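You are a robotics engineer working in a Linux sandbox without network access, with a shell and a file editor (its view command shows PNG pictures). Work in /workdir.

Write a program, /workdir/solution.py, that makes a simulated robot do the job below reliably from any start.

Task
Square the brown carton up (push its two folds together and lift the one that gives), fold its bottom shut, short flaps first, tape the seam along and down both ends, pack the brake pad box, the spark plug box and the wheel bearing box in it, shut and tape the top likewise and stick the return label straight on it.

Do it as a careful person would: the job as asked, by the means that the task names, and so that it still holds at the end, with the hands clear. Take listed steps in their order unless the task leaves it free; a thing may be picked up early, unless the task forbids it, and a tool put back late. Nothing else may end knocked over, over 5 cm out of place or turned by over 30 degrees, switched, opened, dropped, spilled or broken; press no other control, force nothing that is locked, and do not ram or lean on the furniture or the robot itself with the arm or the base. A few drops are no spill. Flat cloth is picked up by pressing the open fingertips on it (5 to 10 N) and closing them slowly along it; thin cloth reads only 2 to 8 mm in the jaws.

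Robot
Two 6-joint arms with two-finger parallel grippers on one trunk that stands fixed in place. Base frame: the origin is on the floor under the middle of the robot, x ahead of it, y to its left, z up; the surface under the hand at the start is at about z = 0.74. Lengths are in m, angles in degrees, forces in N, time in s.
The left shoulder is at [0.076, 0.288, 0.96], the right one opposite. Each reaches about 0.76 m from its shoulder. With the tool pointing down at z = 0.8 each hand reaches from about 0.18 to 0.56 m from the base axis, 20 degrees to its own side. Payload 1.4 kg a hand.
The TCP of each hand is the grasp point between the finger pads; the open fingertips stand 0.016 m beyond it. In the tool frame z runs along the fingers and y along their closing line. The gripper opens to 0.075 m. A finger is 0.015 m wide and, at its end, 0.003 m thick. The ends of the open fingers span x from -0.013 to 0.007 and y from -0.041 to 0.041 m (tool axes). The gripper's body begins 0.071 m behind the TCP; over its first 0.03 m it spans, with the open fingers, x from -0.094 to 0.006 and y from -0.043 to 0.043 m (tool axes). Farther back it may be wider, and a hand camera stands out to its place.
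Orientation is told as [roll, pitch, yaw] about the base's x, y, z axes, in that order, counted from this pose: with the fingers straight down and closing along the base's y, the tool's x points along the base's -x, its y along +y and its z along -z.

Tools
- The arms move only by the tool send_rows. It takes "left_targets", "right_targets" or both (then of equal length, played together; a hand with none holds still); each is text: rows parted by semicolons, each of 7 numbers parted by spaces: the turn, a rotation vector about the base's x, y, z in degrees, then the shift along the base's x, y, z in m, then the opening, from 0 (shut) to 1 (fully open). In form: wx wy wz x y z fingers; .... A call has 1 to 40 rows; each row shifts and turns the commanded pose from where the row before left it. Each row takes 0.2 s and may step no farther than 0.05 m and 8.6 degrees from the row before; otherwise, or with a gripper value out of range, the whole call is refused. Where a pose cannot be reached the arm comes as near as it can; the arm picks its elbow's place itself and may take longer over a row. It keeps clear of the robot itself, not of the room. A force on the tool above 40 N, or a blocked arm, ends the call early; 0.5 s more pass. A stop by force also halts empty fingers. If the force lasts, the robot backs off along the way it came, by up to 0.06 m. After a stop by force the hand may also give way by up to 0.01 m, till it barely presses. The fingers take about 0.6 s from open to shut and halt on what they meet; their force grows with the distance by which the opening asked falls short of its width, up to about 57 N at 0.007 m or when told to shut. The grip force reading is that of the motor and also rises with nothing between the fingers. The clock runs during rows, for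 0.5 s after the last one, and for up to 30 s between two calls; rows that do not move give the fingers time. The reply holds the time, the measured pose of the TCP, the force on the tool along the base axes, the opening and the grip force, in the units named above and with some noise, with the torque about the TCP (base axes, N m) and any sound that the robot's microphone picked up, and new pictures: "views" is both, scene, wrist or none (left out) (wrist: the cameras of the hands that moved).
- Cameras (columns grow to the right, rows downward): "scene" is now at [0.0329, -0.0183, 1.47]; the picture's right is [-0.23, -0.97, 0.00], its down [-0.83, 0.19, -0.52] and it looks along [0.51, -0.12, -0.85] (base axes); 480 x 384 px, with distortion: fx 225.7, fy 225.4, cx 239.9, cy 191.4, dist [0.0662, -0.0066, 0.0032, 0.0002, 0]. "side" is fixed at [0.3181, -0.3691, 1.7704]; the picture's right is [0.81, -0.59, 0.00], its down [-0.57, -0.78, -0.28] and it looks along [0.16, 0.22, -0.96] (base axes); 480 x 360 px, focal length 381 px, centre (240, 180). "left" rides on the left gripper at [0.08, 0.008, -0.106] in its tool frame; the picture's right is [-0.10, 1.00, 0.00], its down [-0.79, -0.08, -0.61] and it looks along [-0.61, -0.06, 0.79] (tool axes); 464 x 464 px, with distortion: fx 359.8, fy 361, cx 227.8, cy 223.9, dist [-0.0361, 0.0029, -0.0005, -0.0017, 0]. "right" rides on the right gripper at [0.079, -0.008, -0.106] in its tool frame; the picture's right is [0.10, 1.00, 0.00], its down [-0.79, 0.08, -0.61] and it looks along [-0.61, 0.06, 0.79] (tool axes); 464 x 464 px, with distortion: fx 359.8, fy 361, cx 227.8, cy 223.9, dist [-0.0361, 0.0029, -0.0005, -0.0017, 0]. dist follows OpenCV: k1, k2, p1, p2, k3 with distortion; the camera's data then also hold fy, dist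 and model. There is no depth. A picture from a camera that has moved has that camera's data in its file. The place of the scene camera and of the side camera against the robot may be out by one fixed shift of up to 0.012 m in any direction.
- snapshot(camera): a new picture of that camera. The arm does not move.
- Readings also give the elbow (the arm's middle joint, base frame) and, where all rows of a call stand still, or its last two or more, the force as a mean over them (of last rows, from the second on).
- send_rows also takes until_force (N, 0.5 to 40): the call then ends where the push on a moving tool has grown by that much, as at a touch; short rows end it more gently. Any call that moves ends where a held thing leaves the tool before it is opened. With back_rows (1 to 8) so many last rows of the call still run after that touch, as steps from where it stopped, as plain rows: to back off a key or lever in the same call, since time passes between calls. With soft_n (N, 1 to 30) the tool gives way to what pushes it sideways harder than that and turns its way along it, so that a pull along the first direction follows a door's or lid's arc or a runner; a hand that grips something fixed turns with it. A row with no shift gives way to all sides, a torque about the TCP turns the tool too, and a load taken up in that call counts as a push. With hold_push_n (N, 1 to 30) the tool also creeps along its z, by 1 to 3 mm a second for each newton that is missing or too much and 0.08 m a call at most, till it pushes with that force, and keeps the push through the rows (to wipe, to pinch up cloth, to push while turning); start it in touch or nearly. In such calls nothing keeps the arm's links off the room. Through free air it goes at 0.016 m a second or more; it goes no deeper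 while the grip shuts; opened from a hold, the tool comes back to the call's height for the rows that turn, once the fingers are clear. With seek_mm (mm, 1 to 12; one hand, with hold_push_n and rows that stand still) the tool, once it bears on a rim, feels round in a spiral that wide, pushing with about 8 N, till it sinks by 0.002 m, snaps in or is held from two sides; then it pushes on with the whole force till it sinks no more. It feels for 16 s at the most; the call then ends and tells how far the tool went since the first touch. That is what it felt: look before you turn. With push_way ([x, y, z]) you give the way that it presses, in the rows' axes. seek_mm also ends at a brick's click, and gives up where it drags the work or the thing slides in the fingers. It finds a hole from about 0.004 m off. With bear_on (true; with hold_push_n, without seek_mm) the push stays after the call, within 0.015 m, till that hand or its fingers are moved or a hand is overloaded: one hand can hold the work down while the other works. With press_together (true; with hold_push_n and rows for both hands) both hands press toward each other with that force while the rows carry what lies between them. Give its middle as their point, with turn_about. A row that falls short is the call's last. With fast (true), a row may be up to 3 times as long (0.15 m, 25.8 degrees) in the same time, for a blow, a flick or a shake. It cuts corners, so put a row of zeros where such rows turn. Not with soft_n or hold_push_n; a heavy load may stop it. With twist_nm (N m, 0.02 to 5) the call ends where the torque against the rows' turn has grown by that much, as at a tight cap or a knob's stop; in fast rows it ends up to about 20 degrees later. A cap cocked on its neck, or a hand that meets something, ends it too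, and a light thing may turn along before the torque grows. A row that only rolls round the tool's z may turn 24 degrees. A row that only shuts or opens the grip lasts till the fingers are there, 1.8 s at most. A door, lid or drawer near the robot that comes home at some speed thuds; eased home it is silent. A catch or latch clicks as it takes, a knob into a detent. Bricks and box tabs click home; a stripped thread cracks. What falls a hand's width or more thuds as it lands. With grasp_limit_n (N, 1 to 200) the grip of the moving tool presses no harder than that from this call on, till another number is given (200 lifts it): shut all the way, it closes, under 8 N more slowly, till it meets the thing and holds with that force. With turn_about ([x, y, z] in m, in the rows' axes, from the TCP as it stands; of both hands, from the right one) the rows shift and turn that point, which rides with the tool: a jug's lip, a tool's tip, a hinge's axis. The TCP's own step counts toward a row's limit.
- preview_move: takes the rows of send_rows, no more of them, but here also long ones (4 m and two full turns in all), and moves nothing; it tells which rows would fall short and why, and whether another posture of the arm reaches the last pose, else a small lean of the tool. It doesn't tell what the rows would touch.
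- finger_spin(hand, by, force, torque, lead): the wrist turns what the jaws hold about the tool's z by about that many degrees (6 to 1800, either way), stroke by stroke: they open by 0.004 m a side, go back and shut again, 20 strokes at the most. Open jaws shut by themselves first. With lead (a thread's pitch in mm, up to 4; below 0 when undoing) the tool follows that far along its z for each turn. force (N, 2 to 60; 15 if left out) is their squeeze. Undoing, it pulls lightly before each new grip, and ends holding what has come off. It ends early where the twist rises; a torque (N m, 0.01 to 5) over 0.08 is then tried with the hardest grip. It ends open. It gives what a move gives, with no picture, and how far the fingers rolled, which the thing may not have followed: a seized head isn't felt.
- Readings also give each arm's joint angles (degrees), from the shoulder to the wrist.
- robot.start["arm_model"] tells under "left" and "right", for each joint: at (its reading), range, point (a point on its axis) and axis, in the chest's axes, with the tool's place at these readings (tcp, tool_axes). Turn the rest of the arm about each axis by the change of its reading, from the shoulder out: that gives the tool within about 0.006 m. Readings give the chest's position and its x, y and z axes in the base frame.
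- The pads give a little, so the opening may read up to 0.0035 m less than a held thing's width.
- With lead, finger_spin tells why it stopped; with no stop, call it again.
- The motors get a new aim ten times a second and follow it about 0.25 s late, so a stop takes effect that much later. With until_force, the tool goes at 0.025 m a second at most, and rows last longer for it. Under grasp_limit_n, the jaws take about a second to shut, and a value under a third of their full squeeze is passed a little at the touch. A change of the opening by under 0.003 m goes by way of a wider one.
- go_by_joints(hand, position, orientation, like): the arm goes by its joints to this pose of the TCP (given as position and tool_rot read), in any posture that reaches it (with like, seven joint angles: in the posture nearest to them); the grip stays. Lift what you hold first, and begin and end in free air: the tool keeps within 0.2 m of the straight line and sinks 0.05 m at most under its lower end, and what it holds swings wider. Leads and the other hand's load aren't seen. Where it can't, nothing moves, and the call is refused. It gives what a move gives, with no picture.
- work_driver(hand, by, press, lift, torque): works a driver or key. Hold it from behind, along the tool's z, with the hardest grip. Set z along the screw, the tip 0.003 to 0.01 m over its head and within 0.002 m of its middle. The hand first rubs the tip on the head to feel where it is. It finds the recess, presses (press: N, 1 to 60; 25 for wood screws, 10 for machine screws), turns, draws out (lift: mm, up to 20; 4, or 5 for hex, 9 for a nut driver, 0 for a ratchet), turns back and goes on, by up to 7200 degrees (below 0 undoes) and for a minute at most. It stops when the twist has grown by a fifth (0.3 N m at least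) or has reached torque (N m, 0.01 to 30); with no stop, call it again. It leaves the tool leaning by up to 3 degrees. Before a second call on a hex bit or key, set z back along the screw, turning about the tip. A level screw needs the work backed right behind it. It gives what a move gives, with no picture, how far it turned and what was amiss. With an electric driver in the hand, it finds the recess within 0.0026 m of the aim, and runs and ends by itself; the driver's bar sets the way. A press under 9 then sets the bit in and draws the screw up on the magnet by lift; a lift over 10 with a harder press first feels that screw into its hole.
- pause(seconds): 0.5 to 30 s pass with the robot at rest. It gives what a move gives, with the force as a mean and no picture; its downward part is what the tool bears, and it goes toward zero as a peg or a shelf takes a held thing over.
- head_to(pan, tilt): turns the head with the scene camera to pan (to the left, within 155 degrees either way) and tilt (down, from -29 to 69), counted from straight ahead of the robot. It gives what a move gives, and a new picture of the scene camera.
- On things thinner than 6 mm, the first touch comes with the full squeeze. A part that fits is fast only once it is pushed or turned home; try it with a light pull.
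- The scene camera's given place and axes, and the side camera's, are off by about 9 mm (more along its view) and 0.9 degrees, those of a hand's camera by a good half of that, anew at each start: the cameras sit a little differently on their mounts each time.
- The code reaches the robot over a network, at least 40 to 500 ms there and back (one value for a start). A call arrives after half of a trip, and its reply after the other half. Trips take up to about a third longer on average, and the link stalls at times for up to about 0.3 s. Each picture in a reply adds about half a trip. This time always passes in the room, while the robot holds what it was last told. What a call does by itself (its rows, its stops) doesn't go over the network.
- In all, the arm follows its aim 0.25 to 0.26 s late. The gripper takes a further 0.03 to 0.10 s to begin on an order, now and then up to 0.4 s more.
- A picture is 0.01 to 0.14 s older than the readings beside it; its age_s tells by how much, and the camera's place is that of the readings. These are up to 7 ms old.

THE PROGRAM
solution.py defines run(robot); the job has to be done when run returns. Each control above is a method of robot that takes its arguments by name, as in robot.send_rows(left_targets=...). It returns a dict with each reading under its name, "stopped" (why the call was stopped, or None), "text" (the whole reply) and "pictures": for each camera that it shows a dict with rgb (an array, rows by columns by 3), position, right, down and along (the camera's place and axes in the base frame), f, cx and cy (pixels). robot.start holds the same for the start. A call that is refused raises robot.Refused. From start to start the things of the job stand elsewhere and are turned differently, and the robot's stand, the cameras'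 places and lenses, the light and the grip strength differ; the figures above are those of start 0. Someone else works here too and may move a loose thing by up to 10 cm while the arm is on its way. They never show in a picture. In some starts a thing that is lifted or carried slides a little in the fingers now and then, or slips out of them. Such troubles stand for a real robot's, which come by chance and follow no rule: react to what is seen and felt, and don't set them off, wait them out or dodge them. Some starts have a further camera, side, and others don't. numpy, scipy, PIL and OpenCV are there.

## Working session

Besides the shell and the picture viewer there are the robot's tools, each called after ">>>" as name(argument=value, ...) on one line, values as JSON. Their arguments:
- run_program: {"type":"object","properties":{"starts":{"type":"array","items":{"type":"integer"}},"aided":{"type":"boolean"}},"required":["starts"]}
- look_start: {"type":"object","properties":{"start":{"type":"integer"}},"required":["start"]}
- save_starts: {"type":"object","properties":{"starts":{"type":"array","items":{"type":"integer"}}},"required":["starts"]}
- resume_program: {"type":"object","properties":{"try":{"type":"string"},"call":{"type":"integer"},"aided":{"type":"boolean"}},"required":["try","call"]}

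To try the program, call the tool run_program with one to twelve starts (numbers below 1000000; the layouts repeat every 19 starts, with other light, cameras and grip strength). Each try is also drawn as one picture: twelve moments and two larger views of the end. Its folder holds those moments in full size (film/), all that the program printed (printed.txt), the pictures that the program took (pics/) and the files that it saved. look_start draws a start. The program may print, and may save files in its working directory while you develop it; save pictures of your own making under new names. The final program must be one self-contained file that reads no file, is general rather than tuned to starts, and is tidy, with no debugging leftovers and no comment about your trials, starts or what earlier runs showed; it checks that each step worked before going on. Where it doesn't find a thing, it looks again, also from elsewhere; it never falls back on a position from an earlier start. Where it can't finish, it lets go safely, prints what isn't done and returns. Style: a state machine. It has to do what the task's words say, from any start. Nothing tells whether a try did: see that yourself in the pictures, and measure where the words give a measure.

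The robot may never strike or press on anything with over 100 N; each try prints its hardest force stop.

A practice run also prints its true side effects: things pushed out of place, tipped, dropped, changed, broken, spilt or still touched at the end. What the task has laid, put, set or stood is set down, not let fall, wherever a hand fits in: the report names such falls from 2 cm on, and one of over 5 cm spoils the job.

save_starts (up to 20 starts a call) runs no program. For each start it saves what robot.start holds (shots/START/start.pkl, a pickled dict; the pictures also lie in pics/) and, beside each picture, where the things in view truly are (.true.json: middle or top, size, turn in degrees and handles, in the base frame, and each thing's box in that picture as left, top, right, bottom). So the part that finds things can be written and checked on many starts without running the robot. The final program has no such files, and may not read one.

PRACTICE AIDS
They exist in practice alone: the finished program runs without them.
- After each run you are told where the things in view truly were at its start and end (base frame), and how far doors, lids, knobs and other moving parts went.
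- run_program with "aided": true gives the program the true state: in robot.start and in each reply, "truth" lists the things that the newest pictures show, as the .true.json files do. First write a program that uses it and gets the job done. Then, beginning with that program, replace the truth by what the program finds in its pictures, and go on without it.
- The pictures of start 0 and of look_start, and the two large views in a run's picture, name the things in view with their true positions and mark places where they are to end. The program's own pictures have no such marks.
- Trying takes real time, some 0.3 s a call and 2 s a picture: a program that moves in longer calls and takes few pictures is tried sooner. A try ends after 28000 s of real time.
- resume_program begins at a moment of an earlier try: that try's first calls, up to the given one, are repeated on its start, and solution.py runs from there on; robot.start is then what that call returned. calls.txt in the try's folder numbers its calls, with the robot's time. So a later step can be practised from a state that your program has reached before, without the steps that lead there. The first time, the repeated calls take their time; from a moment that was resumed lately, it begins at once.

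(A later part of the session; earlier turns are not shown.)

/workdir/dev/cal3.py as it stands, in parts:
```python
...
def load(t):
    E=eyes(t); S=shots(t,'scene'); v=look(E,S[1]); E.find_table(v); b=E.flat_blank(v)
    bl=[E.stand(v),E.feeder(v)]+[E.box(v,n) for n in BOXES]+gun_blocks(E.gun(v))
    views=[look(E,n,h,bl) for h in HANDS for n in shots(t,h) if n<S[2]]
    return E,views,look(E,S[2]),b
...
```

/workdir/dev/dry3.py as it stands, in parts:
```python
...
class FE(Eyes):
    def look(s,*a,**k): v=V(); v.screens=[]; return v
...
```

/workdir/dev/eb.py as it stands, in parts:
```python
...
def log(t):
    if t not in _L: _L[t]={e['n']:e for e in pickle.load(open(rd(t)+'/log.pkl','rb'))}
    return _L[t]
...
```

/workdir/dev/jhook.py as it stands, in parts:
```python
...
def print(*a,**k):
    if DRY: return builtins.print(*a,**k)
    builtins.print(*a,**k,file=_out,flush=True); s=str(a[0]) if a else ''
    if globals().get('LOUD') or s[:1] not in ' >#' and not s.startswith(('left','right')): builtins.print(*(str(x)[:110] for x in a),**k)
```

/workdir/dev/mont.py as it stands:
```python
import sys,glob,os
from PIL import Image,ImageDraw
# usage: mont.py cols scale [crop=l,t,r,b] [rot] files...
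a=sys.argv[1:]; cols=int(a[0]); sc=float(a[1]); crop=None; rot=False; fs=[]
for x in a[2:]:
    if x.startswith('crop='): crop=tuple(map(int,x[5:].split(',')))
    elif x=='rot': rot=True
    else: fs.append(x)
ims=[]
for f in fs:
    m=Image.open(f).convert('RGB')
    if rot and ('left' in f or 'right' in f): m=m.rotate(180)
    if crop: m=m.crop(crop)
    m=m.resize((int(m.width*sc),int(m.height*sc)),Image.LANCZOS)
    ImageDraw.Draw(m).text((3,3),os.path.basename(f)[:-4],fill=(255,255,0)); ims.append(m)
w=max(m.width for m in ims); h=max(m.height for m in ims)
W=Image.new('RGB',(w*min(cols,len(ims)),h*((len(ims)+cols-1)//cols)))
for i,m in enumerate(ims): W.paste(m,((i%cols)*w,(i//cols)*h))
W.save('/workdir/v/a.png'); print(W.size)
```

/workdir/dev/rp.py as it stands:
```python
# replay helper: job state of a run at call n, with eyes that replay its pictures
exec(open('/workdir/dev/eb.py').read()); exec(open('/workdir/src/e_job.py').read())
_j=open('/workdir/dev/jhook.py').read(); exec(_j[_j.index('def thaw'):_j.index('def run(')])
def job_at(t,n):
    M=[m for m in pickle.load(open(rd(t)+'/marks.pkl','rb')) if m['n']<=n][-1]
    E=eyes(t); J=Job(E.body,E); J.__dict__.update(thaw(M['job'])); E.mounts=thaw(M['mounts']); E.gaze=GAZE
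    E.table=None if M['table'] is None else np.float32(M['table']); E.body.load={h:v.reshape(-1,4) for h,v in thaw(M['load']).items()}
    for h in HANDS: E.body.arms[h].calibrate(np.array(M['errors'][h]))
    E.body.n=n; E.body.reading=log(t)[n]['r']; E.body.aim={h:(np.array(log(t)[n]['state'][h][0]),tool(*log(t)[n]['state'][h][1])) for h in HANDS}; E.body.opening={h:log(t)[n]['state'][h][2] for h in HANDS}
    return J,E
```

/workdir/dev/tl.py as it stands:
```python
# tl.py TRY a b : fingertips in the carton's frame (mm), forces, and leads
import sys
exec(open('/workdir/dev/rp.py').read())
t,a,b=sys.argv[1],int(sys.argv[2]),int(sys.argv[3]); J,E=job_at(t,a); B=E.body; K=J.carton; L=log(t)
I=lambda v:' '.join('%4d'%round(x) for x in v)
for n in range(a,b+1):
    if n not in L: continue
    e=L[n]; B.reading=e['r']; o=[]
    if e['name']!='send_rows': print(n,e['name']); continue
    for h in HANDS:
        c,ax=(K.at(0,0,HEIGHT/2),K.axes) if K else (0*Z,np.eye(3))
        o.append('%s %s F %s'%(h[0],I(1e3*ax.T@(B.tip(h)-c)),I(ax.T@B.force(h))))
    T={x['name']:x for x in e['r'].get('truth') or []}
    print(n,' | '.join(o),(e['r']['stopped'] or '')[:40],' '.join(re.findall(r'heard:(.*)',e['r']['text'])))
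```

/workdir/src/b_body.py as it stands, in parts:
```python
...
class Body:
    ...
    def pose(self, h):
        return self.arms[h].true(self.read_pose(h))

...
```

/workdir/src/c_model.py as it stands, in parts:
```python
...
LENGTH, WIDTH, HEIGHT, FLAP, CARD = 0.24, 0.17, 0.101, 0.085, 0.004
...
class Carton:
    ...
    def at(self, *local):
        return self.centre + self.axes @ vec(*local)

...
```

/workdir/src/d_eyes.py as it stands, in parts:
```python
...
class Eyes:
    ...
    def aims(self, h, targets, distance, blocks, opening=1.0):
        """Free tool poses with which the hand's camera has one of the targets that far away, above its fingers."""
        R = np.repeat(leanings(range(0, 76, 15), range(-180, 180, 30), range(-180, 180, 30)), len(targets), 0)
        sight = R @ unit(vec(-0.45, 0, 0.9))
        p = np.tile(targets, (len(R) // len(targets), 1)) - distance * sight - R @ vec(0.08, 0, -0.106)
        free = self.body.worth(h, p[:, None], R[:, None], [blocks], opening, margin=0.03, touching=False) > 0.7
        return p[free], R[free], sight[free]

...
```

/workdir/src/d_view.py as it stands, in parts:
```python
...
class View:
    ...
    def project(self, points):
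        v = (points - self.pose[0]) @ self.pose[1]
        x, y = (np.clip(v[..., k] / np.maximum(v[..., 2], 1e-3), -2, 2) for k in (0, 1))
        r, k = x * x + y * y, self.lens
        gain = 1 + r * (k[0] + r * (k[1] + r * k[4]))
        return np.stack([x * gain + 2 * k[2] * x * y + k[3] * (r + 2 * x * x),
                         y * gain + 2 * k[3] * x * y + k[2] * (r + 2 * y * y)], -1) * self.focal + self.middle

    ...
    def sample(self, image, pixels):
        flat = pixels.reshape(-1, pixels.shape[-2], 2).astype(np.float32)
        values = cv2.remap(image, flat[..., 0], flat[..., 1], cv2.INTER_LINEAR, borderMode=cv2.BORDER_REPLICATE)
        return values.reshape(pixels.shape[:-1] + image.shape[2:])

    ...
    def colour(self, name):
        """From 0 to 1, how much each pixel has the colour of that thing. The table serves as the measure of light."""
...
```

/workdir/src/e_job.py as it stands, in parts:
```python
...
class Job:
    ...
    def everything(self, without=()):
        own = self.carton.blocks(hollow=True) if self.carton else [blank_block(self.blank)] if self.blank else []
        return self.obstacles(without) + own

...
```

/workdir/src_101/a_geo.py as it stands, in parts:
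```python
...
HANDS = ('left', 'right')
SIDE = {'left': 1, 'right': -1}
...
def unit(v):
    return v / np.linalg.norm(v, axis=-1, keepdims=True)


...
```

View /workdir/v/a.png

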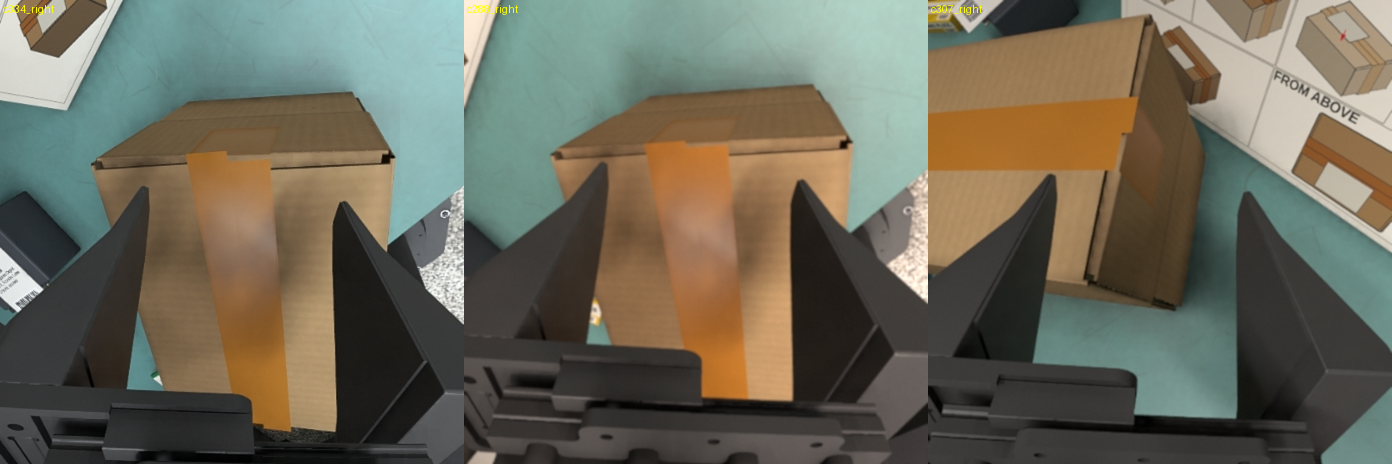

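```bash
cd /workdir && sed -n 1,125p src/d_view.py; cat > dev/tw.py <<'EOF'
import sys,glob
exec(open('/workdir/dev/rp.py').read())
for d in sorted(glob.glob('/workdir/runs/10[0-9]_*')+glob.glob('/workdir/runs/09[6-9]_*')):
    t=d.split('/')[-1]
    try: Ms=pickle.load(open(d+'/marks.pkl','rb')); L=log(t)
    except Exception as e: continue
    for i,m in enumerate(Ms[:-1]):
        if m['state']!='check_tape': continue
        try: J,E=job_at(t,Ms[i+1]['n'])
        except Exception as e: continue
        K=J.carton; top=HEIGHT/2+CARD; o=[]
        for n in range(m['n']+1,Ms[i+1]['n']+1):
            for h in HANDS:
                if n in L and h in L[n]['pics']:
                    v=look(E,n,h); W=lambda ys,zs=(0.012,0.018,0.024,0.03):np.array([K.at(SIDE[h]*(LENGTH/2+CARD),y,top-z) for z in zs for y in ys])
                    rgb=cv2.GaussianBlur(v.rgb.astype(np.float32),(0,0),1.0)
                    f={'warm':v.colour('warm'),'rg':np.log((rgb[...,0]+1)/(rgb[...,1]+1))}
                    cosv=unit(v.pose[0]-W([0]).mean(0))@(SIDE[h]*K.axes[:,0])
                    s='%s cos %.2f'%(h[0],cosv)
                    for k,im in f.items():
                        a=v.sample(im,v.project(W((-0.008,0,0.008)))); b=v.sample(im,v.project(W((-0.058,-0.05,-0.042,0.042,0.05,0.058))))
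                        s+=' %s %.3f/%.3f sd %.3f'%(k,np.median(a)-np.median(b),np.percentile(a,25)-np.median(b),b.std())
                    o.append(s)
        print(t,m['n'],' | '.join(o))
EOF
python3 dev/tw.py 2>&1 | tail -70
```

```text
# ---------------------------------------------------------------- pictures

def cube_edges(count):
    """Points along the edges of the cube from -1 to 1, and the axis along which each edge runs."""
    steps = np.linspace(-1, 1, 2 * count + 1)[1::2]
    points = [np.roll((t, a, b), k) for k in range(3) for a in (1, -1) for b in (1, -1) for t in steps]
    return np.array(points), np.repeat(np.eye(3, dtype=bool), 4 * count, axis=0)


CUBE, CUBE_RUN = cube_edges(14)
TEAL = np.float32([100, 141, 137])
Contour = namedtuple('Contour', 'owner local pixel normal rim')
Contour.__doc__ = """Points on the visible edges of blocks; normals point outward, and on the rim the background lies beyond."""


def pierced(origin, rays, blocks):
    """How far each ray runs, in its own lengths, before it meets one of the blocks."""
    first = np.full(len(rays), np.inf)
    for block in blocks:
        way = rays @ block.axes + 1e-12
        middle, half = (block.centre - origin) @ block.axes / way, block.half / np.abs(way)
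        near, far = (middle - half).max(-1), (middle + half).min(-1)
        first = np.where((near < far) & (near > 0), np.minimum(first, near), first)
    return first


def on_blocks(blocks, owner, local):
    centres, axes, halves = (np.array(part)[owner] for part in zip(*blocks))
    return centres + np.einsum('nij,nj->ni', axes, local * halves)


class View:
    """A picture, its camera's pose (axes: right, down, along), and what stood in the way when it was taken."""

    def __init__(self, picture):
        rgb = np.asarray(picture['rgb'], np.float32)
        r, g, b = np.moveaxis(rgb / (rgb.sum(-1, keepdims=True) + 30), -1, 0)
        table = (g - r > 0.06) & (np.abs(g - b) < 0.04)
        self.rgb = rgb * (TEAL / np.median(rgb[table], axis=0) if table.mean() > 0.02 else 1)
        self.focal, self.middle = vec(picture['f'], picture.get('fy', picture['f'])), vec(picture['cx'], picture['cy'])
        self.lens = np.array(picture.get('dist', [0] * 5), float)
        axes = np.array([picture[k] for k in ('right', 'down', 'along')], float).T
        self.pose = np.array(picture['position'], float), Rotation.from_matrix(axes).as_matrix()
        self.spheres, self.screens = np.zeros((0, 4)), []

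    def project(self, points):
        v = (points - self.pose[0]) @ self.pose[1]
        x, y = (np.clip(v[..., k] / np.maximum(v[..., 2], 1e-3), -2, 2) for k in (0, 1))
        r, k = x * x + y * y, self.lens
        gain = 1 + r * (k[0] + r * (k[1] + r * k[4]))
        return np.stack([x * gain + 2 * k[2] * x * y + k[3] * (r + 2 * x * x),
                         y * gain + 2 * k[3] * x * y + k[2] * (r + 2 * y * y)], -1) * self.focal + self.middle

    def rays(self, pixels):
        flat = cv2.undistortPoints(((pixels - self.middle) / self.focal).reshape(-1, 1, 2), np.eye(3), self.lens)
        return np.c_[flat[:, 0], np.ones(len(flat))] @ self.pose[1].T

    def on_level(self, pixels, z):
        rays = self.rays(np.asarray(pixels, float))
        return self.pose[0] + rays * (z - self.pose[0][2]) / rays[:, 2:]

    def sample(self, image, pixels):
        flat = pixels.reshape(-1, pixels.shape[-2], 2).astype(np.float32)
        values = cv2.remap(image, flat[..., 0], flat[..., 1], cv2.INTER_LINEAR, borderMode=cv2.BORDER_REPLICATE)
        return values.reshape(pixels.shape[:-1] + image.shape[2:])

    def sees(self, points, blocks=()):
        """Whether points lie in the picture, and behind neither the arms, the screens nor these blocks."""
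        rays, pixels = points - self.pose[0], self.project(points)
        far = np.linalg.norm(rays, axis=1)
        seen = (np.abs(pixels - self.middle) < self.middle - 4).all(1) & (rays @ self.pose[1][:, 2] > 0.5 * far)
        seen &= pierced(self.pose[0], rays, [*blocks, *self.screens]) > 1 - 0.002 / far
        offsets = self.spheres[:, :3] - self.pose[0]
        depth = (rays / far[:, None]) @ offsets.T
        behind_sphere = ((offsets ** 2).sum(1) - depth ** 2 < self.spheres[:, 3] ** 2) & (depth > 0) & (depth < far[:, None] + self.spheres[:, 3])
        return seen & ~behind_sphere.any(1)

    def contour(self, blocks, screens=()):
        owner, local, run = [], [], []
        for n, block in enumerate(blocks):
            facing = (CUBE * ((self.pose[0] - block.centre) @ block.axes) > block.half) & ~CUBE_RUN
            keep = (facing.sum(1) == 1) & (CUBE_RUN @ block.half > 0.006)
            owner += [n] * keep.sum()
            local.append(CUBE[keep])
            run.append(CUBE_RUN[keep] @ block.axes.T)
        owner, local, run = np.array(owner, int), np.vstack(local), np.vstack(run)
        points = on_blocks(blocks, owner, local)
        pixel = self.project(points)
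        normal = unit(self.project(points + 0.001 * run) - pixel + 1e-9)[:, ::-1] * (1, -1)
        normal *= np.sign((normal * (pixel - self.project(on_blocks(blocks, owner, 0.9 * local)))).sum(1))[:, None]
        rim = np.isinf(pierced(self.pose[0], self.rays(pixel + 2.5 * normal), blocks))
        seen = self.sees(points, [*blocks, *screens])
        return Contour(*(part[seen] for part in (owner, local, pixel, normal, rim)))

    def drops(self, image, contour, reach):
        """For each point of a contour: how far along its normal the image falls most steeply, and by how much."""
        offsets = np.arange(-reach - 2.5, reach + 2.6, 0.5)
        profile = self.sample(image, contour.pixel[:, None] + offsets[:, None] * contour.normal[:, None])
        fall, offsets = profile[:, :-4] - profile[:, 4:], offsets[2:-2]
        best = 3 + np.argmax((fall * (1 - 0.4 * (offsets / (reach + 1)) ** 2))[:, 3:-3], axis=1)
        around = np.take_along_axis(fall, best[:, None] + np.arange(-3, 4), 1)
        weight = np.maximum(around - 0.5 * around[:, 3:4], 0) + 1e-6
        return offsets[best] + 0.5 * (weight @ np.arange(-3, 4)) / weight.sum(1), around[:, 3]

    def edges(self, image, blocks, reach):
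        """The rim of the blocks, moved onto the edges that lie within reach of it in the image, and how many points it had."""
        contour = self.contour(blocks)
        contour = Contour(*(part[contour.rim] for part in contour))
        if not len(contour.rim):
            return contour, 0
        offset, fall = self.drops(image, contour, reach)
        found = contour._replace(pixel=contour.pixel + offset[:, None] * contour.normal)
        return Contour(*(part[fall > 0.2] for part in found)), len(fall)

    def misses(self, blocks, edges):
        """By how many pixels the blocks miss these edges."""
        return ((self.project(on_blocks(blocks, edges.owner, edges.local)) - edges.pixel) * edges.normal).sum(1)

    def silhouette(self, blocks):
        mask = np.zeros(self.rgb.shape[:2], np.uint8)
        for block in blocks:
            pixels = self.project(block.centre + (np.sign(CUBE) * block.half) @ block.axes.T)
            cv2.fillConvexPoly(mask, cv2.convexHull(np.round(pixels * 16).astype(np.int32)), 1, shift=4)
098_start1 279 l cos 0.87 warm 0.135/0.126 sd 0.009 rg 0.218/0.214 sd 0.030 | r cos 0.43 warm 0.083/0.076 sd 0.006 rg 0.134/0.126 sd 0.013
098_start1 366 l cos 0.94 warm 0.125/0.109 sd 0.005 rg 0.183/0.162 sd 0.014 | r cos 0.43 warm 0.082/0.079 sd 0.007 rg 0.132/0.129 sd 0.014
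098_start1 450 l cos 0.94 warm 0.118/0.110 sd 0.009 rg 0.182/0.177 sd 0.023 | r cos 0.47 warm 0.082/0.077 sd 0.004 rg 0.147/0.144 sd 0.006
098_start10 292 l cos 0.93 warm 0.152/0.143 sd 0.005 rg 0.223/0.212 sd 0.018 | r cos 0.42 warm 0.084/0.078 sd 0.008 rg 0.131/0.123 sd 0.006
098_start10 564 l cos 0.88 warm 0.156/0.132 sd 0.006 rg 0.194/0.176 sd 0.014 | r cos 0.67 warm 0.115/0.107 sd 0.010 rg 0.163/0.159 sd 0.027
100_start11 291 l cos 0.86 warm 0.079/0.072 sd 0.006 rg 0.128/0.121 sd 0.014 | r cos 0.66 warm 0.128/0.121 sd 0.006 rg 0.183/0.179 sd 0.011
100_start2 264 l cos 0.93 warm 0.036/-0.007 sd 0.004 rg 0.051/-0.016 sd 0.015 | r cos 0.40 warm 0.097/0.093 sd 0.005 rg 0.154/0.150 sd 0.010
100_start2 350 l cos 0.87 warm 0.003/0.002 sd 0.006 rg 0.007/-0.008 sd 0.013 | r cos 0.47 warm 0.089/0.082 sd 0.005 rg 0.158/0.150 sd 0.009
101_start19 308 l cos 0.93 warm 0.162/0.149 sd 0.007 rg 0.204/0.199 sd 0.013 | r cos 0.42 warm 0.085/0.080 sd 0.009 rg 0.125/0.121 sd 0.018
101_start19 628 l cos 0.84 warm 0.121/0.106 sd 0.008 rg 0.170/0.152 sd 0.022 | r cos 0.67 warm 0.123/0.119 sd 0.008 rg 0.171/0.168 sd 0.021
101_start20 250 l cos 0.92 warm 0.131/0.128 sd 0.025 rg 0.211/0.200 sd 0.036 | r cos 0.38 warm 0.073/0.066 sd 0.006 rg 0.113/0.109 sd 0.016
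101_start20 532 l cos 0.85 warm 0.091/0.087 sd 0.009 rg 0.143/0.138 sd 0.020 | r cos 0.65 warm 0.119/0.116 sd 0.005 rg 0.174/0.169 sd 0.016
101_start22 263 l cos 0.94 warm 0.131/0.129 sd 0.009 rg 0.212/0.199 sd 0.029 | r cos 0.39 warm 0.087/0.080 sd 0.008 rg 0.129/0.121 sd 0.012
101_start26 323 l cos 0.92 warm 0.150/0.141 sd 0.008 rg 0.189/0.182 sd 0.033 | r cos 0.44 warm 0.082/0.077 sd 0.010 rg 0.141/0.137 sd 0.014
101_start26 595 l cos 0.86 warm 0.143/0.129 sd 0.005 rg 0.195/0.178 sd 0.016 | r cos 0.67 warm 0.149/0.145 sd 0.005 rg 0.202/0.199 sd 0.012
101_start27 226 l cos 0.93 warm -0.009/-0.016 sd 0.005 rg -0.027/-0.039 sd 0.021 | r cos 0.46 warm 0.105/0.094 sd 0.003 rg 0.159/0.146 sd 0.007
101_start27 315 l cos 0.93 warm 0.122/0.120 sd 0.007 rg 0.205/0.197 sd 0.021 | r cos 0.47 warm 0.108/0.090 sd 0.004 rg 0.158/0.144 sd 0.006
101_start28 258 l cos 0.84 warm 0.140/0.135 sd 0.006 rg 0.194/0.187 sd 0.013 | r cos 0.43 warm 0.094/0.089 sd 0.005 rg 0.127/0.121 sd 0.009
102_start40 269 l cos 0.93 warm 0.088/0.085 sd 0.005 rg 0.116/0.108 sd 0.017 | r cos 0.43 warm 0.102/0.099 sd 0.007 rg 0.163/0.159 sd 0.010
102_start40 576 l cos 0.86 warm 0.077/0.068 sd 0.014 rg 0.131/0.113 sd 0.041 | r cos 0.53 warm 0.120/0.113 sd 0.004 rg 0.163/0.160 sd 0.007
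102_start43 295 l cos 0.93 warm 0.165/0.159 sd 0.008 rg 0.215/0.208 sd 0.018 | r cos 0.42 warm 0.079/0.072 sd 0.004 rg 0.140/0.134 sd 0.008
102_start43 631 l cos 0.86 warm 0.168/0.159 sd 0.009 rg 0.218/0.214 sd 0.031 | r cos 0.68 warm 0.113/0.111 sd 0.005 rg 0.166/0.161 sd 0.007
102_start47 242 l cos 0.91 warm 0.106/0.101 sd 0.005 rg 0.166/0.160 sd 0.014 | r cos 0.39 warm 0.073/0.066 sd 0.004 rg 0.108/0.092 sd 0.008
102_start47 569 l cos 0.89 warm 0.171/0.166 sd 0.005 rg 0.223/0.220 sd 0.015 | r cos 0.65 warm 0.127/0.123 sd 0.006 rg 0.180/0.177 sd 0.016
102_start48 290 l cos 0.94 warm 0.132/0.129 sd 0.006 rg 0.217/0.211 sd 0.024 | r cos 0.41 warm 0.075/0.071 sd 0.007 rg 0.116/0.112 sd 0.016
102_start48 603 l cos 0.86 warm 0.155/0.140 sd 0.011 rg 0.215/0.199 sd 0.038 | r cos 0.66 warm 0.112/0.104 sd 0.006 rg 0.162/0.161 sd 0.019
102_start49 300 l cos 0.86 warm 0.086/0.079 sd 0.007 rg 0.118/0.112 sd 0.015 | r cos 0.38 warm 0.039/0.036 sd 0.008 rg 0.098/0.096 sd 0.009
102_start49 387 l cos 0.86 warm 0.103/0.099 sd 0.009 rg 0.164/0.160 sd 0.029 | r cos 0.38 warm 0.044/0.032 sd 0.007 rg 0.105/0.100 sd 0.008
102_start51 327 l cos 0.92 warm 0.141/0.137 sd 0.015 rg 0.214/0.206 sd 0.022 | r cos 0.27 warm 0.030/0.027 sd 0.005 rg 0.058/0.053 sd 0.005
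102_start51 433 l cos 0.91 warm 0.145/0.142 sd 0.005 rg 0.224/0.216 sd 0.010 | r cos 0.26 warm 0.019/0.017 sd 0.005 rg 0.043/0.040 sd 0.005
102_start51 523 l cos 0.90 warm 0.126/0.123 sd 0.004 rg 0.207/0.202 sd 0.012 | r cos 0.25 warm 0.008/0.007 sd 0.005 rg 0.026/0.020 sd 0.006
102_start51 630 l cos 0.91 warm 0.141/0.133 sd 0.006 rg 0.215/0.210 sd 0.015 | r cos 0.26 warm 0.014/0.012 sd 0.005 rg 0.034/0.029 sd 0.005
102_start51 719 l cos 0.91 warm 0.152/0.147 sd 0.005 rg 0.221/0.218 sd 0.014 | r cos 0.25 warm 0.012/0.010 sd 0.004 rg 0.026/0.025 sd 0.006
102_start52 257 l cos 0.93 warm 0.131/0.127 sd 0.006 rg 0.200/0.195 sd 0.014 | r cos 0.41 warm 0.077/0.069 sd 0.004 rg 0.124/0.117 sd 0.010
102_start52 586 l cos 0.85 warm 0.137/0.122 sd 0.015 rg 0.202/0.195 sd 0.042 | r cos 0.67 warm 0.119/0.111 sd 0.005 rg 0.174/0.169 sd 0.026
102_start53 347 l cos 0.92 warm 0.130/0.125 sd 0.026 rg 0.214/0.204 sd 0.032 | r cos 0.40 warm 0.097/0.093 sd 0.010 rg 0.140/0.137 sd 0.008
102_start54 398 l cos 0.94 warm 0.093/0.083 sd 0.014 rg 0.173/0.167 sd 0.032 | r cos 0.45 warm 0.094/0.091 sd 0.004 rg 0.158/0.156 sd 0.011
102_start55 281 l cos 0.93 warm 0.151/0.148 sd 0.007 rg 0.244/0.238 sd 0.017 | r cos 0.24 warm 0.031/0.026 sd 0.004 rg 0.051/0.041 sd 0.011
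102_start55 401 l cos 0.92 warm 0.140/0.134 sd 0.005 rg 0.226/0.214 sd 0.011 | r cos 0.23 warm 0.024/0.018 sd 0.004 rg 0.039/0.035 sd 0.010
102_start55 522 l cos 0.92 warm 0.149/0.145 sd 0.006 rg 0.240/0.234 sd 0.016 | r cos 0.23 warm 0.019/0.017 sd 0.004 rg 0.032/0.029 sd 0.008
102_start55 610 l cos 0.92 warm 0.139/0.136 sd 0.006 rg 0.221/0.212 sd 0.015 | r cos 0.24 warm 0.029/0.023 sd 0.004 rg 0.048/0.040 sd 0.010
102_start55 714 l cos 0.92 warm 0.144/0.141 sd 0.008 rg 0.219/0.212 sd 0.018 | r cos 0.34 warm 0.082/0.076 sd 0.003 rg 0.125/0.112 sd 0.007
```

```bash
cd /workdir && sed -n 125,240p src/d_view.py; cat > /tmp/t.py <<'EOF'
exec(open('/workdir/dev/rp.py').read())
for t,n in (('102_start55',288),('102_start51',334),('102_start49',307)):
    J,E=job_at(t,n); K=J.carton; top=HEIGHT/2+CARD
    tg=K.at(-(LENGTH/2+CARD),0,top-0.021)
    for d in (0.12,0.15,0.18,0.22,0.28):
        p,R,s=E.aims('right',tg[None],d,J.everything())
        way=K.axes[:,0]-0.5*Z
        k=np.argsort(-s@unit(way))[:1]
        print(t,d,len(p),(s[k]@K.axes[:,0]).round(2))
EOF
python3 /tmp/t.py
```

```text
            cv2.fillConvexPoly(mask, cv2.convexHull(np.round(pixels * 16).astype(np.int32)), 1, shift=4)
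        return mask

    def colour(self, name):
        """From 0 to 1, how much each pixel has the colour of that thing. The table serves as the measure of light."""
        r, g, b = np.moveaxis(self.rgb / (self.rgb.sum(-1, keepdims=True) + 30), -1, 0)
        return {'table': lambda: ramp(g - r, 0.04, 0.07) * ramp(np.abs(g - b - 0.01), 0.06, 0.035),
                'card': lambda: ramp(r - b, -0.06, 0.11),
                'warm': lambda: ramp(r - b, 0, 1),
                'red': lambda: ramp(r - 2 * g + b, 0.02, 0.2),
                'gun': lambda: ramp(r - g, 0.03, 0.14),
                'brake': lambda: ramp(np.minimum(g - b, g - r), 0.04, 0.08),
                'spark': lambda: ramp(np.minimum(g - b - 0.06, 0.35 - 2 * (r - g)), 0.07, 0.15),
                'bearing': lambda: ramp(b - g, 0.02, 0.08),
                'white': lambda: ramp(self.rgb.min(-1), 100, 145) * ramp(np.abs(r - b), 0.09, 0.05),
                'dark': lambda: ramp(self.rgb.max(-1), 105, 80) * ramp(g - r, 0.07, 0.04)}[name]()

    def search(self, image, place, reach, turns):
        """The best match of the blocks place(x) to a patch in the image, over shifts within reach and these turns: its worth and x."""
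        hidden, found = self.hidden(), []
        for degrees in turns:
            blocks = place(vec(0, 0, degrees))
            inside = self.silhouette(blocks)
            left, top, width, height = cv2.boundingRect(inside)
            if width < 3 or height < 3:
                continue
            centre = np.mean([block.centre for block in blocks], axis=0)
            scale = self.focal[0] / np.linalg.norm(centre - self.pose[0])
            rim, far = int(0.012 * scale) + 1, int(reach * scale) + 1
            inside = np.pad(inside[top:top + height, left:left + width], rim).astype(np.float32)
            around = cv2.dilate(inside, np.ones((2 * rim + 1,) * 2)) - inside
            patch = np.pad(np.where(hidden, np.float32(0.5), image), far + rim, constant_values=0.5)
            patch = patch[top:top + height + 2 * (far + rim), left:left + width + 2 * (far + rim)]
            _, worth, _, spot = cv2.minMaxLoc(cv2.matchTemplate(patch, inside / inside.sum() - around / around.sum(), cv2.TM_CCORR))
            shift = self.on_level([self.project(centre) + spot - far], centre[2])[0] - centre
            found.append((worth, vec(shift[0], shift[1], degrees)))
        return max(found, key=lambda match: match[0], default=(0.0, np.zeros(3)))

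    def hidden(self):
        """The pixels in which the arms or the screens stand before the table."""
        grid = np.mgrid[1:self.rgb.shape[1]:3, 1:self.rgb.shape[0]:3].T
        rays = self.rays(grid.reshape(-1, 2).astype(float))
        seen = self.sees(self.pose[0] + rays * (self.pose[0][2] - TABLE) / np.maximum(-rays[:, 2:], 0.1))
        return cv2.resize(np.uint8(seen.reshape(grid.shape[:2])), self.rgb.shape[1::-1], interpolation=cv2.INTER_NEAREST) == 0


class Shading:
    """Rates how well blocks explain where a picture shows card and how that is lit, round some given blocks."""

    def __init__(self, view, image, around):
        pixels = np.argwhere(cv2.dilate(view.silhouette(around), np.ones((3, 3))) & ~view.hidden())
        self.is_card, self.light = image[tuple(pixels.T)], np.log(view.rgb[tuple(pixels.T)].sum(-1) + 30)
        self.origin, self.rays = view.pose[0], view.rays(pixels[:, ::-1].astype(float))

    def cast(self, blocks, behind=None):
        """For each pixel, the depth and the normal of the nearest face of these blocks and of an earlier cast."""
        depths, normals = behind or (np.full(len(self.rays), np.inf), 0 * self.rays)
        for block in blocks:
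            depth = pierced(self.origin, self.rays, [block])
            spot = (self.origin + np.minimum(depth, 9)[:, None] * self.rays - block.centre) @ block.axes / block.half
            face = np.argmax(np.abs(spot), axis=1)
            normal = block.axes.T[face] * np.sign(spot[np.arange(len(face)), face])[:, None]
            depths, normals = np.minimum(depth, depths), np.where((depth < depths)[:, None], normal, normals)
        return depths, normals

    def cost(self, cast, rim):
        """Light depends on a face's normal, and fades below the height of the rim."""
        seen = np.isfinite(cast[0])
        both = seen & (self.is_card > 0.5)
        sunk, normal = np.minimum(self.origin[2] + cast[0][both] * self.rays[both, 2] - rim, 0)[:, None], cast[1][both]
        terms = np.c_[np.ones(both.sum()), normal, normal[:, 2:] * sunk, sunk]
        weights = np.linalg.solve(terms.T @ terms + 1e-3 * np.eye(6), terms.T @ self.light[both])
        return (np.abs(self.is_card - seen).sum() + np.minimum(((terms @ weights - self.light[both]) / 0.4) ** 2, 1).sum()) / max(len(seen), 1)


def ramp(values, low, high):
    return np.clip((values - low) / (high - low), 0, 1)


def softened(misses, tolerance):
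    """Residuals that count less and less beyond the tolerance."""
    return np.sign(misses) * np.sqrt(np.log1p((misses / tolerance) ** 2))


def fit(view, image, build, spread, reaches, slack=0.8):
    """The parameters x that lay the rim of the blocks build(x) on the edges in the image, and the share of it that then fits.

    spread holds how far each parameter is expected to lie from zero. build may also move the view.
    """
    x, spread = np.zeros(len(spread)), np.array(spread, float)
    for reach in reaches:
        edges, total = view.edges(image, build(x), reach)
        if len(edges.rim) < 10:
            return x * 0, 0.0
        x = least_squares(lambda x: np.r_[softened(view.misses(build(x), edges), max(slack, reach / 4)) / 2, x / spread],
                          x, x_scale=spread, max_nfev=8, ftol=1e-3).x
    return x, (np.abs(view.misses(build(x), edges)) < 2 * slack).sum() / total


def fingertip(views, expected):
    """The pixel of a fingertip's end, from pictures that a hand's camera took of different backgrounds."""
    left, top = np.round(expected).astype(int) - 45
    window = np.percentile([view.rgb[top:top + 100, left:left + 90].max(-1) for view in views], 75, axis=0)
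    window = cv2.resize(window, None, fx=4, fy=4, interpolation=cv2.INTER_LINEAR)
    count, labels, stats, _ = cv2.connectedComponentsWithStats((window < 0.62 * np.median(window[:120])).astype(np.uint8))
    fingers = [n for n in range(1, count) if stats[n, 1] > 0 and stats[n, 1] + stats[n, 3] == len(window) and stats[n, 4] > 1000]
    if not fingers:
        return None
    rows, columns = np.nonzero(labels == max(fingers, key=lambda n: stats[n, 3]))
    return vec(columns[rows < rows.min() + 10].mean(), rows.min()) / 4 - 0.4 + (left, top)
102_start55 0.12 0 []
102_start55 0.15 0 []
102_start55 0.18 5 [-0.]
102_start55 0.22 58 [0.27]
102_start55 0.28 76 [0.46]
102_start51 0.12 0 []
102_start51 0.15 0 []
102_start51 0.18 5 [-0.01]
102_start51 0.22 59 [0.26]
102_start51 0.28 82 [0.42]
102_start49 0.12 0 []
102_start49 0.15 0 []
102_start49 0.18 9 [0.03]
102_start49 0.22 85 [0.41]
102_start49 0.28 98 [0.33]
```

```bash
cd /workdir && for s in 53 55; do echo "== $s"; grep -v "^  *c[0-9]" runs/102_start$s/dev.txt | sed -n '/turn_over/,$p' | cut -c1-250 | head -14; done; for s in 48 43 47 52 40 54; do echo "== $s"; grep -v "^  *c[0-9]" runs/102_start$s/dev.txt | sed -n '/turn_over/,/## [0-9]* pack/p' | cut -c1-150 | head -14; done
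```

```text
== 53
## 354 turn_over
   clasp [np.float64(0.71)] [(array([-0.75, -0.  , -0.66]), 0.65), (array([ 0.47, -0.57, -0.68]), 0)]
   K 366 [ 397 -158] 93 [90 90 90 90] | true [ 317 -154] -88 rw 88 rbf 93 fbf 90
   clasp [np.float64(0.26), np.float64(0.65)] [(array([-0.81,  0.51,  0.29]), 0), (array([0.57, 0.77, 0.28]), 0)]
   K 378 [ 309 -151] 91 [0 0 0 0] | true [ 316 -149] -89 rw 88 rbf 90
   pinch ('right', 3, 20, 0.02, 28) 0.72
Trouble in turn_over: a move was cut short: out of reach ['travel:429', 'follow:2424', 'follow:314'].
## 380 recover
   K 385 [ 309 -151] 91 [0 0 0 0] | true [ 316 -149] -89 rw 88 rbf 90
## 385 turn_over
   pinch ('right', 3, 20, 0.02, 28) 0.72
Trouble in turn_over: a move was cut short: out of reach ['travel:429', 'follow:2424', 'follow:314'].
## 387 recover
   K 392 [ 310 -154] 91 [0 0 0 0] | true [ 316 -149] -89 rw 88 rbf 90
== 55
## 721 turn_over
   clasp [np.float64(0.66), np.float64(0.31)] [(array([-0.91, -0.  , -0.42]), 0.65), (array([ 0.47, -0.76, -0.44]), 0)]
   K 733 [ 430 -153] 90 [90 90 90 90] | true [ 341 -155] -90 rw 89 rbf 93
   clasp [np.float64(-4.82), np.float64(0.65)] [(array([-0.81,  0.55,  0.2 ]), 0), (array([0.57, 0.77, 0.28]), 0)]
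   K 745 [ 295 -148] 88 [0 0 0 0] | true [ 283 -151] -90 rw 89 rbf 91
   pinch ('right', 3, 30, 0.02, 28) 0.65
Trouble in turn_over: a move was cut short: out of reach ['travel:429', 'follow:2424', 'follow:314'].
## 747 recover
   K 752 [ 294 -146] 90 [0 0 0 0] | true [ 283 -151] -90 rw 89 rbf 91
## 752 turn_over
== 48
## 297 turn_over
   clasp [np.float64(0.78)] [(array([-0.91, -0.14, -0.4 ]), 0.65), (array([ 0.47, -0.57, -0.68]), 0)]
   K 309 [ 400 -153] 91 [90 90 90 90] | true [ 306 -154] -89 rw 88 rbf 93 fbf 90
   clasp [np.float64(-5.01), np.float64(0.52), np.float64(0.52)] [(array([-0.81,  0.51,  0.29]), 0), (array([0.71, 0.61, 0.35]), 0)]
   K 321 [ 381 -146] 89 [0 0 0 0] | true [ 377 -148] -91 rw 88 rbf 91
   pinch ('left', 3, 30, 0.02, 28) 0.72
   K 334 [ 358 -104] 98 [ 4  1  0 -3] | true [439 -92] -82 rw 88
## 334 pack
== 43
## 302 turn_over
   clasp [np.float64(0.8)] [(array([-0.91, -0.  , -0.42]), 0.65), (array([ 0.47, -0.57, -0.68]), 0)]
   K 314 [ 393 -157] 92 [90 90 90 90] | true [ 313 -158] -88 rw 88 rbf 93 fbf 90
   clasp [np.float64(-4.94), np.float64(0.57)] [(array([-0.81,  0.51,  0.29]), 0), (array([0.57, 0.77, 0.28]), 0)]
   K 326 [ 368 -155] 89 [0 0 0 0] | true [ 375 -152] -91 rw 88 rbf 91
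   pinch ('left', 3, 30, 0.02, 28) 0.72
   K 340 [ 336 -147] 93 [ 1 -1  0  1] | true [ 431 -140] -86 rw 88
## 340 pack
== 47
## 249 turn_over
   clasp [np.float64(0.66), np.float64(0.31)] [(array([-0.91, -0.14, -0.4 ]), 0.65), (array([ 0.47, -0.68, -0.57]), 0)]
   K 261 [ 390 -151] 90 [90 90 90 90] | true [ 310 -146] -89 rw 90 rbf 93 fbf 90
   clasp [np.float64(-4.98), np.float64(0.41), np.float64(0.52)] [(array([-0.81,  0.55,  0.2 ]), 0), (array([0.71, 0.61, 0.35]), 0)]
   K 273 [ 379 -146] 93 [0 0 0 0] | true [ 384 -139] -86 rw 90
   pinch ('left', 3, 30, 0.02, 28) 0.72
   K 287 [355 -96] 97 [1 2 0 4] | true [443 -77] -82 rw 90
## 287 pack
== 52
## 264 turn_over
   clasp [np.float64(0.8)] [(array([-0.91, -0.  , -0.42]), 0.65), (array([ 0.47, -0.57, -0.68]), 0)]
   K 276 [ 390 -154] 91 [90 90 90 90] | true [ 301 -145] -87 rw 88 rbf 92 fbf 90
   clasp [np.float64(-5.02), np.float64(0.4), np.float64(0.52)] [(array([-0.81,  0.55,  0.2 ]), 0), (array([0.71, 0.61, 0.35]), 0)]
   K 288 [346 -57] 109 [0 0 0 0] | true [341 -45] -71 
   pinch ('right', 3, 0, 0.02, 28) 0.72
   K 301 [ 351 -106] 91 [2 0 0 1] | true [437 -93] -88 rw 88
## 301 pack
== 40
## 276 turn_over
   clasp [np.float64(0.8)] [(array([-0.91, -0.  , -0.42]), 0.65), (array([ 0.47, -0.57, -0.68]), 0)]
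   K 288 [ 391 -156] 91 [90 90 90 90] | true [ 299 -159] -90 rw 88 rbf 93 fbf 90
   clasp [np.float64(-5.25), np.float64(0.32), np.float64(0.52)] [(array([-0.81,  0.51,  0.29]), 0), (array([0.57, 0.71, 0.41]), 0)]
   K 302 [ 366 -154] 85 [0 0 0 0] | true [ 361 -156] -96 rw 88 rbf 91
   pinch ('left', 3, 30, 0.02, 28) 0.72
   K 315 [ 353 -139] 98 [2 0 0 0] | true [ 434 -131] -82 rw 88
## 315 pack
== 54
## 405 turn_over
   clasp [np.float64(0.8)] [(array([-0.91, -0.27, -0.32]), 0.65), (array([ 0.47, -0.57, -0.68]), 0)]
   K 417 [ 398 -158] 92 [90 90 90 90] | true [ 317 -159] -88 rw 88 rbf 93 fbf 90
   clasp [np.float64(-4.91), np.float64(0.65)] [(array([-0.81,  0.51,  0.29]), 0), (array([0.57, 0.77, 0.28]), 0)]
   K 429 [ 379 -152] 92 [0 0 0 0] | true [ 384 -151] -88 rw 88 rbf 91
   pinch ('left', 3, 30, 0.02, 28) 0.72
   K 442 [ 355 -102] 97 [3 1 0 3] | true [445 -89] -83 rw 88
## 442 pack
```

```bash
cd /workdir && sed -n 1,110p src/c_model.py; python3 dev/tl.py 102_start53 367 378; python3 dev/tl.py 102_start55 734 745;  python3 dev/tl.py 102_start48 310 321; python3 dev/tl.py 102_start52 277 288
```

```text
# ---------------------------------------------------------------- the carton

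LENGTH, WIDTH, HEIGHT, FLAP, CARD = 0.24, 0.17, 0.101, 0.085, 0.004
TOP = HEIGHT / 2 + 0.003


class Carton:
    """The squared carton. Its axes run along the seam, across it, and toward the end that is worked on."""

    def __init__(self, centre, axes, flaps=(0, 0, 0, 0), legs=True):
        self.centre, self.axes, self.flaps, self.legs = centre, axes, list(flaps), legs

    def at(self, *local):
        return self.centre + self.axes @ vec(*local)

    def seam(self, end=1):
        """Points along both sides of the seam at the end that is worked on, or at the other."""
        return np.array([self.at(x, y, end * (HEIGHT / 2 + CARD)) for x in np.linspace(-0.1, 0.1, 15) for y in (-0.007, 0.007)])

    def hinge(self, i):
        """Middle of a flap's hinge, the way out from its wall, and half its length; 0 and 1 are the short flaps."""
        sign, long = 1 - 2 * (i % 2), i > 1
        out = sign * self.axes[:, int(long)]
        middle = self.centre + out * (WIDTH if long else LENGTH) / 2 + self.axes[:, 2] * (HEIGHT / 2 - (0 if long else CARD))
        return middle, out, (LENGTH if long else WIDTH - 2 * CARD) / 2

    def flap_axes(self, i, angle):
        """The way from hinge to edge of a flap that is folded by angle, and the normal of its outer face."""
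        out, up, a = self.hinge(i)[1], self.axes[:, 2], math.radians(angle)
        return up * math.cos(a) - out * math.sin(a), out * math.cos(a) + up * math.sin(a)

    def flap_block(self, i, angle):
        middle, _, half = self.hinge(i)
        along, normal = self.flap_axes(i, angle)
        return Block(middle + along * FLAP / 2, np.column_stack([along, normal, np.cross(along, normal)]), vec(FLAP / 2, CARD / 2, half))

    def trunk(self):
        legs = FLAP if self.legs else 0
        return Block(self.at(0, 0, -legs / 2), self.axes, vec(LENGTH + CARD, WIDTH + CARD, HEIGHT + CARD + legs) / 2)

    def walls(self):
        _, _, half = self.trunk()
        depth = self.trunk().centre
        return [Block(depth + s * self.axes[:, k] * (half[k] - CARD / 2), self.axes, np.where(np.arange(3) == k, CARD / 2, half))
                for k in (0, 1) for s in (1, -1)]

    def blocks(self, hollow=False, without=()):
        flaps = [self.flap_block(i, a) for i, a in enumerate(self.flaps) if i not in without]
        return flaps + (self.walls() if hollow else [self.trunk()])

    def plates(self, shear=0.0):
        """The flaps, walls and legs or floor as the cameras see them, with the end walls out of square by shear."""
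        up, ends, flaps, rest = self.axes[:, 2], self.axes @ yawed(shear), [], []
        for i, angle in enumerate(np.radians(self.flaps)):
            sign, span, drop = 1 - 2 * (i % 2), LENGTH if i > 1 else WIDTH, HEIGHT / 2 - CARD * (i < 2)
            out = sign * (self.axes[:, 1] if i > 1 else ends[:, 0])
            middle = self.centre + sign * (ends[:, 1] * WIDTH if i > 1 else self.axes[:, 0] * LENGTH) / 2
            wall = np.column_stack([up, out, np.cross(up, out)])
            flap, half = wall @ yawed(-math.degrees(angle)), vec(FLAP, CARD, span - 2 * CARD) / 2
            flaps.append(Block(middle + up * drop + flap @ (half * (1, 1, 0)), flap, half))
            rest.append(Block(middle + out * CARD / 2, wall, vec(HEIGHT, CARD, span) / 2))
            rest += [Block(middle + out * CARD / 2 - up * (drop + FLAP / 2), wall, half)] * self.legs
        return flaps + rest + [Block(self.at(0, 0, -HEIGHT / 2), self.axes, vec(LENGTH, WIDTH, CARD) / 2)] * (not self.legs)

    def hull(self):
        """One block round all of it."""
        rise = FLAP * math.cos(math.radians(min(min(self.flaps), 90)))
        centre, axes, half = self.trunk()
        return Block(centre + axes[:, 2] * rise / 2, axes, half + Z * rise / 2)

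    def moved(self, centre, axes):
        return Carton(centre, axes, self.flaps, self.legs)

    def settled(self, x, y, axes):
        """The carton with these axes, resting on the table at (x, y)."""
        trial = self.moved(vec(x, y, 0), axes)
        centre, _, half = trial.hull()
        return self.moved(vec(x, y, TABLE - centre[2] + np.abs(axes[2]) @ half), axes)

    def propped(self, angle):
        """The carton tilted back by that angle about its lowest edge on the side of its open end, or else of its y."""
        centre, axes, half = self.hull()
        side = 2 if abs(axes[2, 2]) < 0.5 else 1
        edge, tilt = (centre + half[side] * axes[:, side]) * (1, 1, 0) + TABLE * Z, turn(angle * np.cross(Z, axes[:, side]))
        return self.moved(edge + tilt @ (self.centre - edge), tilt @ self.axes)

    def way_to(self, goal, count, lift):
        """Poses on the way to goal that stay that far above the table."""
        swing, way = turn_of(goal.axes @ self.axes.T), []
        for k in np.linspace(0, 1, count):
            low = self.settled(*(self.centre + k * (goal.centre - self.centre))[:2], turn(k * swing) @ self.axes)
            way.append(low.moved(low.centre + lift * Z, low.axes))
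        return [self] + way + [goal]

    def touching(self, i, angle, R, radius, station=0.0):
        """Where the fingertips are when fingers with axes R lie against the outer face of a flap."""
        along, normal = self.flap_axes(i, angle)
        outline = (FINGER_OUTLINE - TIP * Z) @ R.T
        standoff = np.where(radius + outline @ along <= FLAP, CARD / 2 - outline @ normal, -1).max()
        return self.hinge(i)[0] + station * self.axes[:, int(i < 2)] + radius * along + standoff * normal

    def end_on(self, i, tilt):
        """Tool axes that lean in over an end wall, with the jaws across the seam."""
        out = self.hinge(i)[1]
        z = -Z * math.cos(math.radians(tilt)) - out * math.sin(math.radians(tilt))
        y = np.cross(out, Z)
        return np.column_stack([np.cross(y, z), y, z])

367 l  156   54  -61 F    0    0    1 | r -384  239   67 F   -1    0   -1  
368 l  155   53  -59 F    1    0    2 | r -159   56  -67 F    0    0    2  
369 snapshot
370 l  149   61  -63 F    1    0    2 | r -146   58  -67 F   -1    0    0  
371 l  139   59  -65 F    2    0    2 | r -135   58  -65 F   -1    0   -1  
372 l  125   62  -58 F    9    1    1 | r -122   61  -67 F   -9   -1   -3  
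373 l  134   36  -25 F    9    2    0 | r -113   47  -24 F   -8    3   -1  
374 l  132   17  -34 F   10    3    3 | r -115   29  -42 F   -8    3    1  
375 l  161    7  -42 F    0    1    1 | r -142   24  -47 F    1    3    0  
376 l  723  187   77 F    1    0    2 | r -142   24  -47 F    1    2    0  
377 l  723  189   76 F    2   -1    2 | r -384  240   76 F   -2    0    1  
378 snapshot
734 l  158   52  -60 F    0   -1    2 | r -403  257   69 F    0    1   -1  
735 l  157   52  -58 F    0    0    2 | r -158   59  -67 F    0    1    1  
736 snapshot
737 l  149   61  -62 F    1    1    2 | r -145   58  -63 F   -1   -1   -1  
738 l  139   59  -65 F    2    1    2 | r -137   61  -66 F   -2    0   -1  
739 l  123   60  -55 F    8    1    2 | r -121   62  -66 F   -8    0    0  
740 l  122   33  -20 F    8    3    0 | r -121   35  -22 F   -6    3   -1  
741 l  124   14  -35 F    9    4    3 | r -119   19  -41 F   -8    4    1  
742 l  154    4  -47 F   -1   -1    0 | r -150   10  -47 F    1    2    1  
743 l  711  244   75 F    1    0    1 | r -150   11  -46 F    1    3    0  
744 l  710  247   75 F    1   -1    1 | r -402  259   74 F   -1   -1    1  
745 snapshot
310 l  158   53  -60 F    1   -1    2 | r -392  232   69 F   -1    0   -2  
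311 l  157   52  -57 F    0    0    1 | r -157   57  -61 F    0    1    1  
312 snapshot
313 l  150   59  -60 F    1    1    2 | r -144   59  -66 F   -2    0   -1  
314 l  138   59  -62 F    1    0    2 | r -137   58  -64 F   -3   -1   -1  
315 l  125   59  -54 F    9    1    1 | r -118   60  -63 F   -9   -2   -1  
316 l  130   45  -23 F    8    1    1 | r -113   52  -19 F   -7    2    0  
317 l  131   23  -46 F   10    2    1 | r -112   33  -33 F   -7    4    5  
318 l  157   10  -48 F   -1   -1    0 | r -144   21  -43 F    2    3    0  
319 l  712  206   70 F    0    0   -1 | r -144   22  -43 F    1    2    0  
320 l  711  208   70 F    1   -1   -1 | r -390  230   78 F   -2   -2    0  
321 snapshot
277 l  156   53  -66 F    0   -1    2 | r -391  226   70 F    0    0   -1  
278 l  154   53  -61 F    1    0    0 | r -158   60  -62 F    0    0    1  
279 snapshot
280 l  147   58  -61 F    1    0    2 | r -146   60  -64 F   -2    0    0  
281 l  138   59  -62 F    1    0    1 | r -137   59  -64 F   -3   -1   -1  
282 l  122   62  -54 F    9    1    2 | r -119   61  -63 F   -8   -1   -2  
283 l  111   40   -5 F    1    2   -1 | r  -93   48   -4 F    0    2    0  
284 l  104   24  -11 F    2    4    4 | r  -93   23  -29 F    1    2    0  
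285 l  137   -1  -12 F   -3   -1    7 | r -147   14  -46 F    3    3    0  
286 l  714  197   71 F   -1    0   -1 | r -147   15  -45 F    2    2    0  
287 l  712  198   71 F    0    0   -1 | r -391  222   77 F   -1   -1    1  
288 snapshot
```

```bash
cd /workdir && cat dev/xstep.py dev/xroute.py; grep -n "^## \|^[0-9]" runs/102_start53/calls.txt | sed -n 366,380p | cut -c1-200; python3 dev/mont.py 3 1 runs/102_start53/c366_scene.png runs/102_start53/c378_scene.png runs/102_start55/c745_scene.png
```

```text
_follow=Body.follow
def follow(s,paths,**k):
    fr=sys._getframe(1).f_code.co_name
    if fr in STEP and not DRY:
        P={h:[p] if isinstance(p,tuple) else p for h,p in paths.items()}
        for i in range(max(map(len,P.values()))):
            _follow(s,{h:p[min(i,len(p)-1)] for h,p in P.items()},**k)
            for c in CAMS.split() if s.n>=globals().get('FROM',0) else (): s.call('snapshot',camera=c)
            T=s.truth(); c=T.get('brown carton',{})
            print(s.n,*['%s %s F %s'%(h[0],*((s.tip(h).round(3),s.force(h).round()) if fr!='roll' else (rollpos(s),(s.job.carton.axes.T@s.force(h)).round()))) for h in P],c.get('centre'),c.get('yaw'),c.get('tilt'),' '.join('%s %.0f'%(''.join(w[0] for w in n.split()[2:]),t['now']) for n,t in T.items() if 'now' in t and abs(t['now'])>2.5))
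    else: _follow(s,paths,**k)
Body.follow=follow
def rollpos(s):
    g=compose(s.pose('right'),invert(s.job.grasp)); K=s.job.carton; return '%s al %.0f'%((K.axes.T@(g[0]+g[1]@ROLLER-K.centre)-0.053*Z).round(3),math.degrees(math.atan2(-g[1][:,0]@K.axes[:,0],-g[1][2,0])))
_route=Body.route
def route(s,h,start,goal,blocks,margin=0.025):
    try: return _route(s,h,start,goal,blocks,margin)
    except NoWay:
        for p in(start,goal):
            q=s.arms[h].angles(*p)[0]; g=s.gaps(h,q,blocks)[0]; print(h,p[0],np.degrees(q).round(),'room',s.arms[h].room(*p).round(),'gap',g.min().round(3),g.argmin(),'own',s.gaps(h,q,blocks,None,False)[0].min().round(3))
        raise
Body.route=route
366:366 681.9 s snapshot
367:367 688.1 s send_rows
368:368 692.5 s send_rows
369:369 692.6 s snapshot
370:370 693.4 s send_rows
371:371 694.2 s send_rows
372:372 695.8 s send_rows
373:373 702.0 s send_rows
374:374 703.6 s send_rows
375:375 705.5 s send_rows
376:376 709.7 s send_rows
377:377 712.3 s send_rows
378:378 712.4 s snapshot
379:379 722.4 s send_rows
380:380 723.2 s send_rows
(1440, 384)
```

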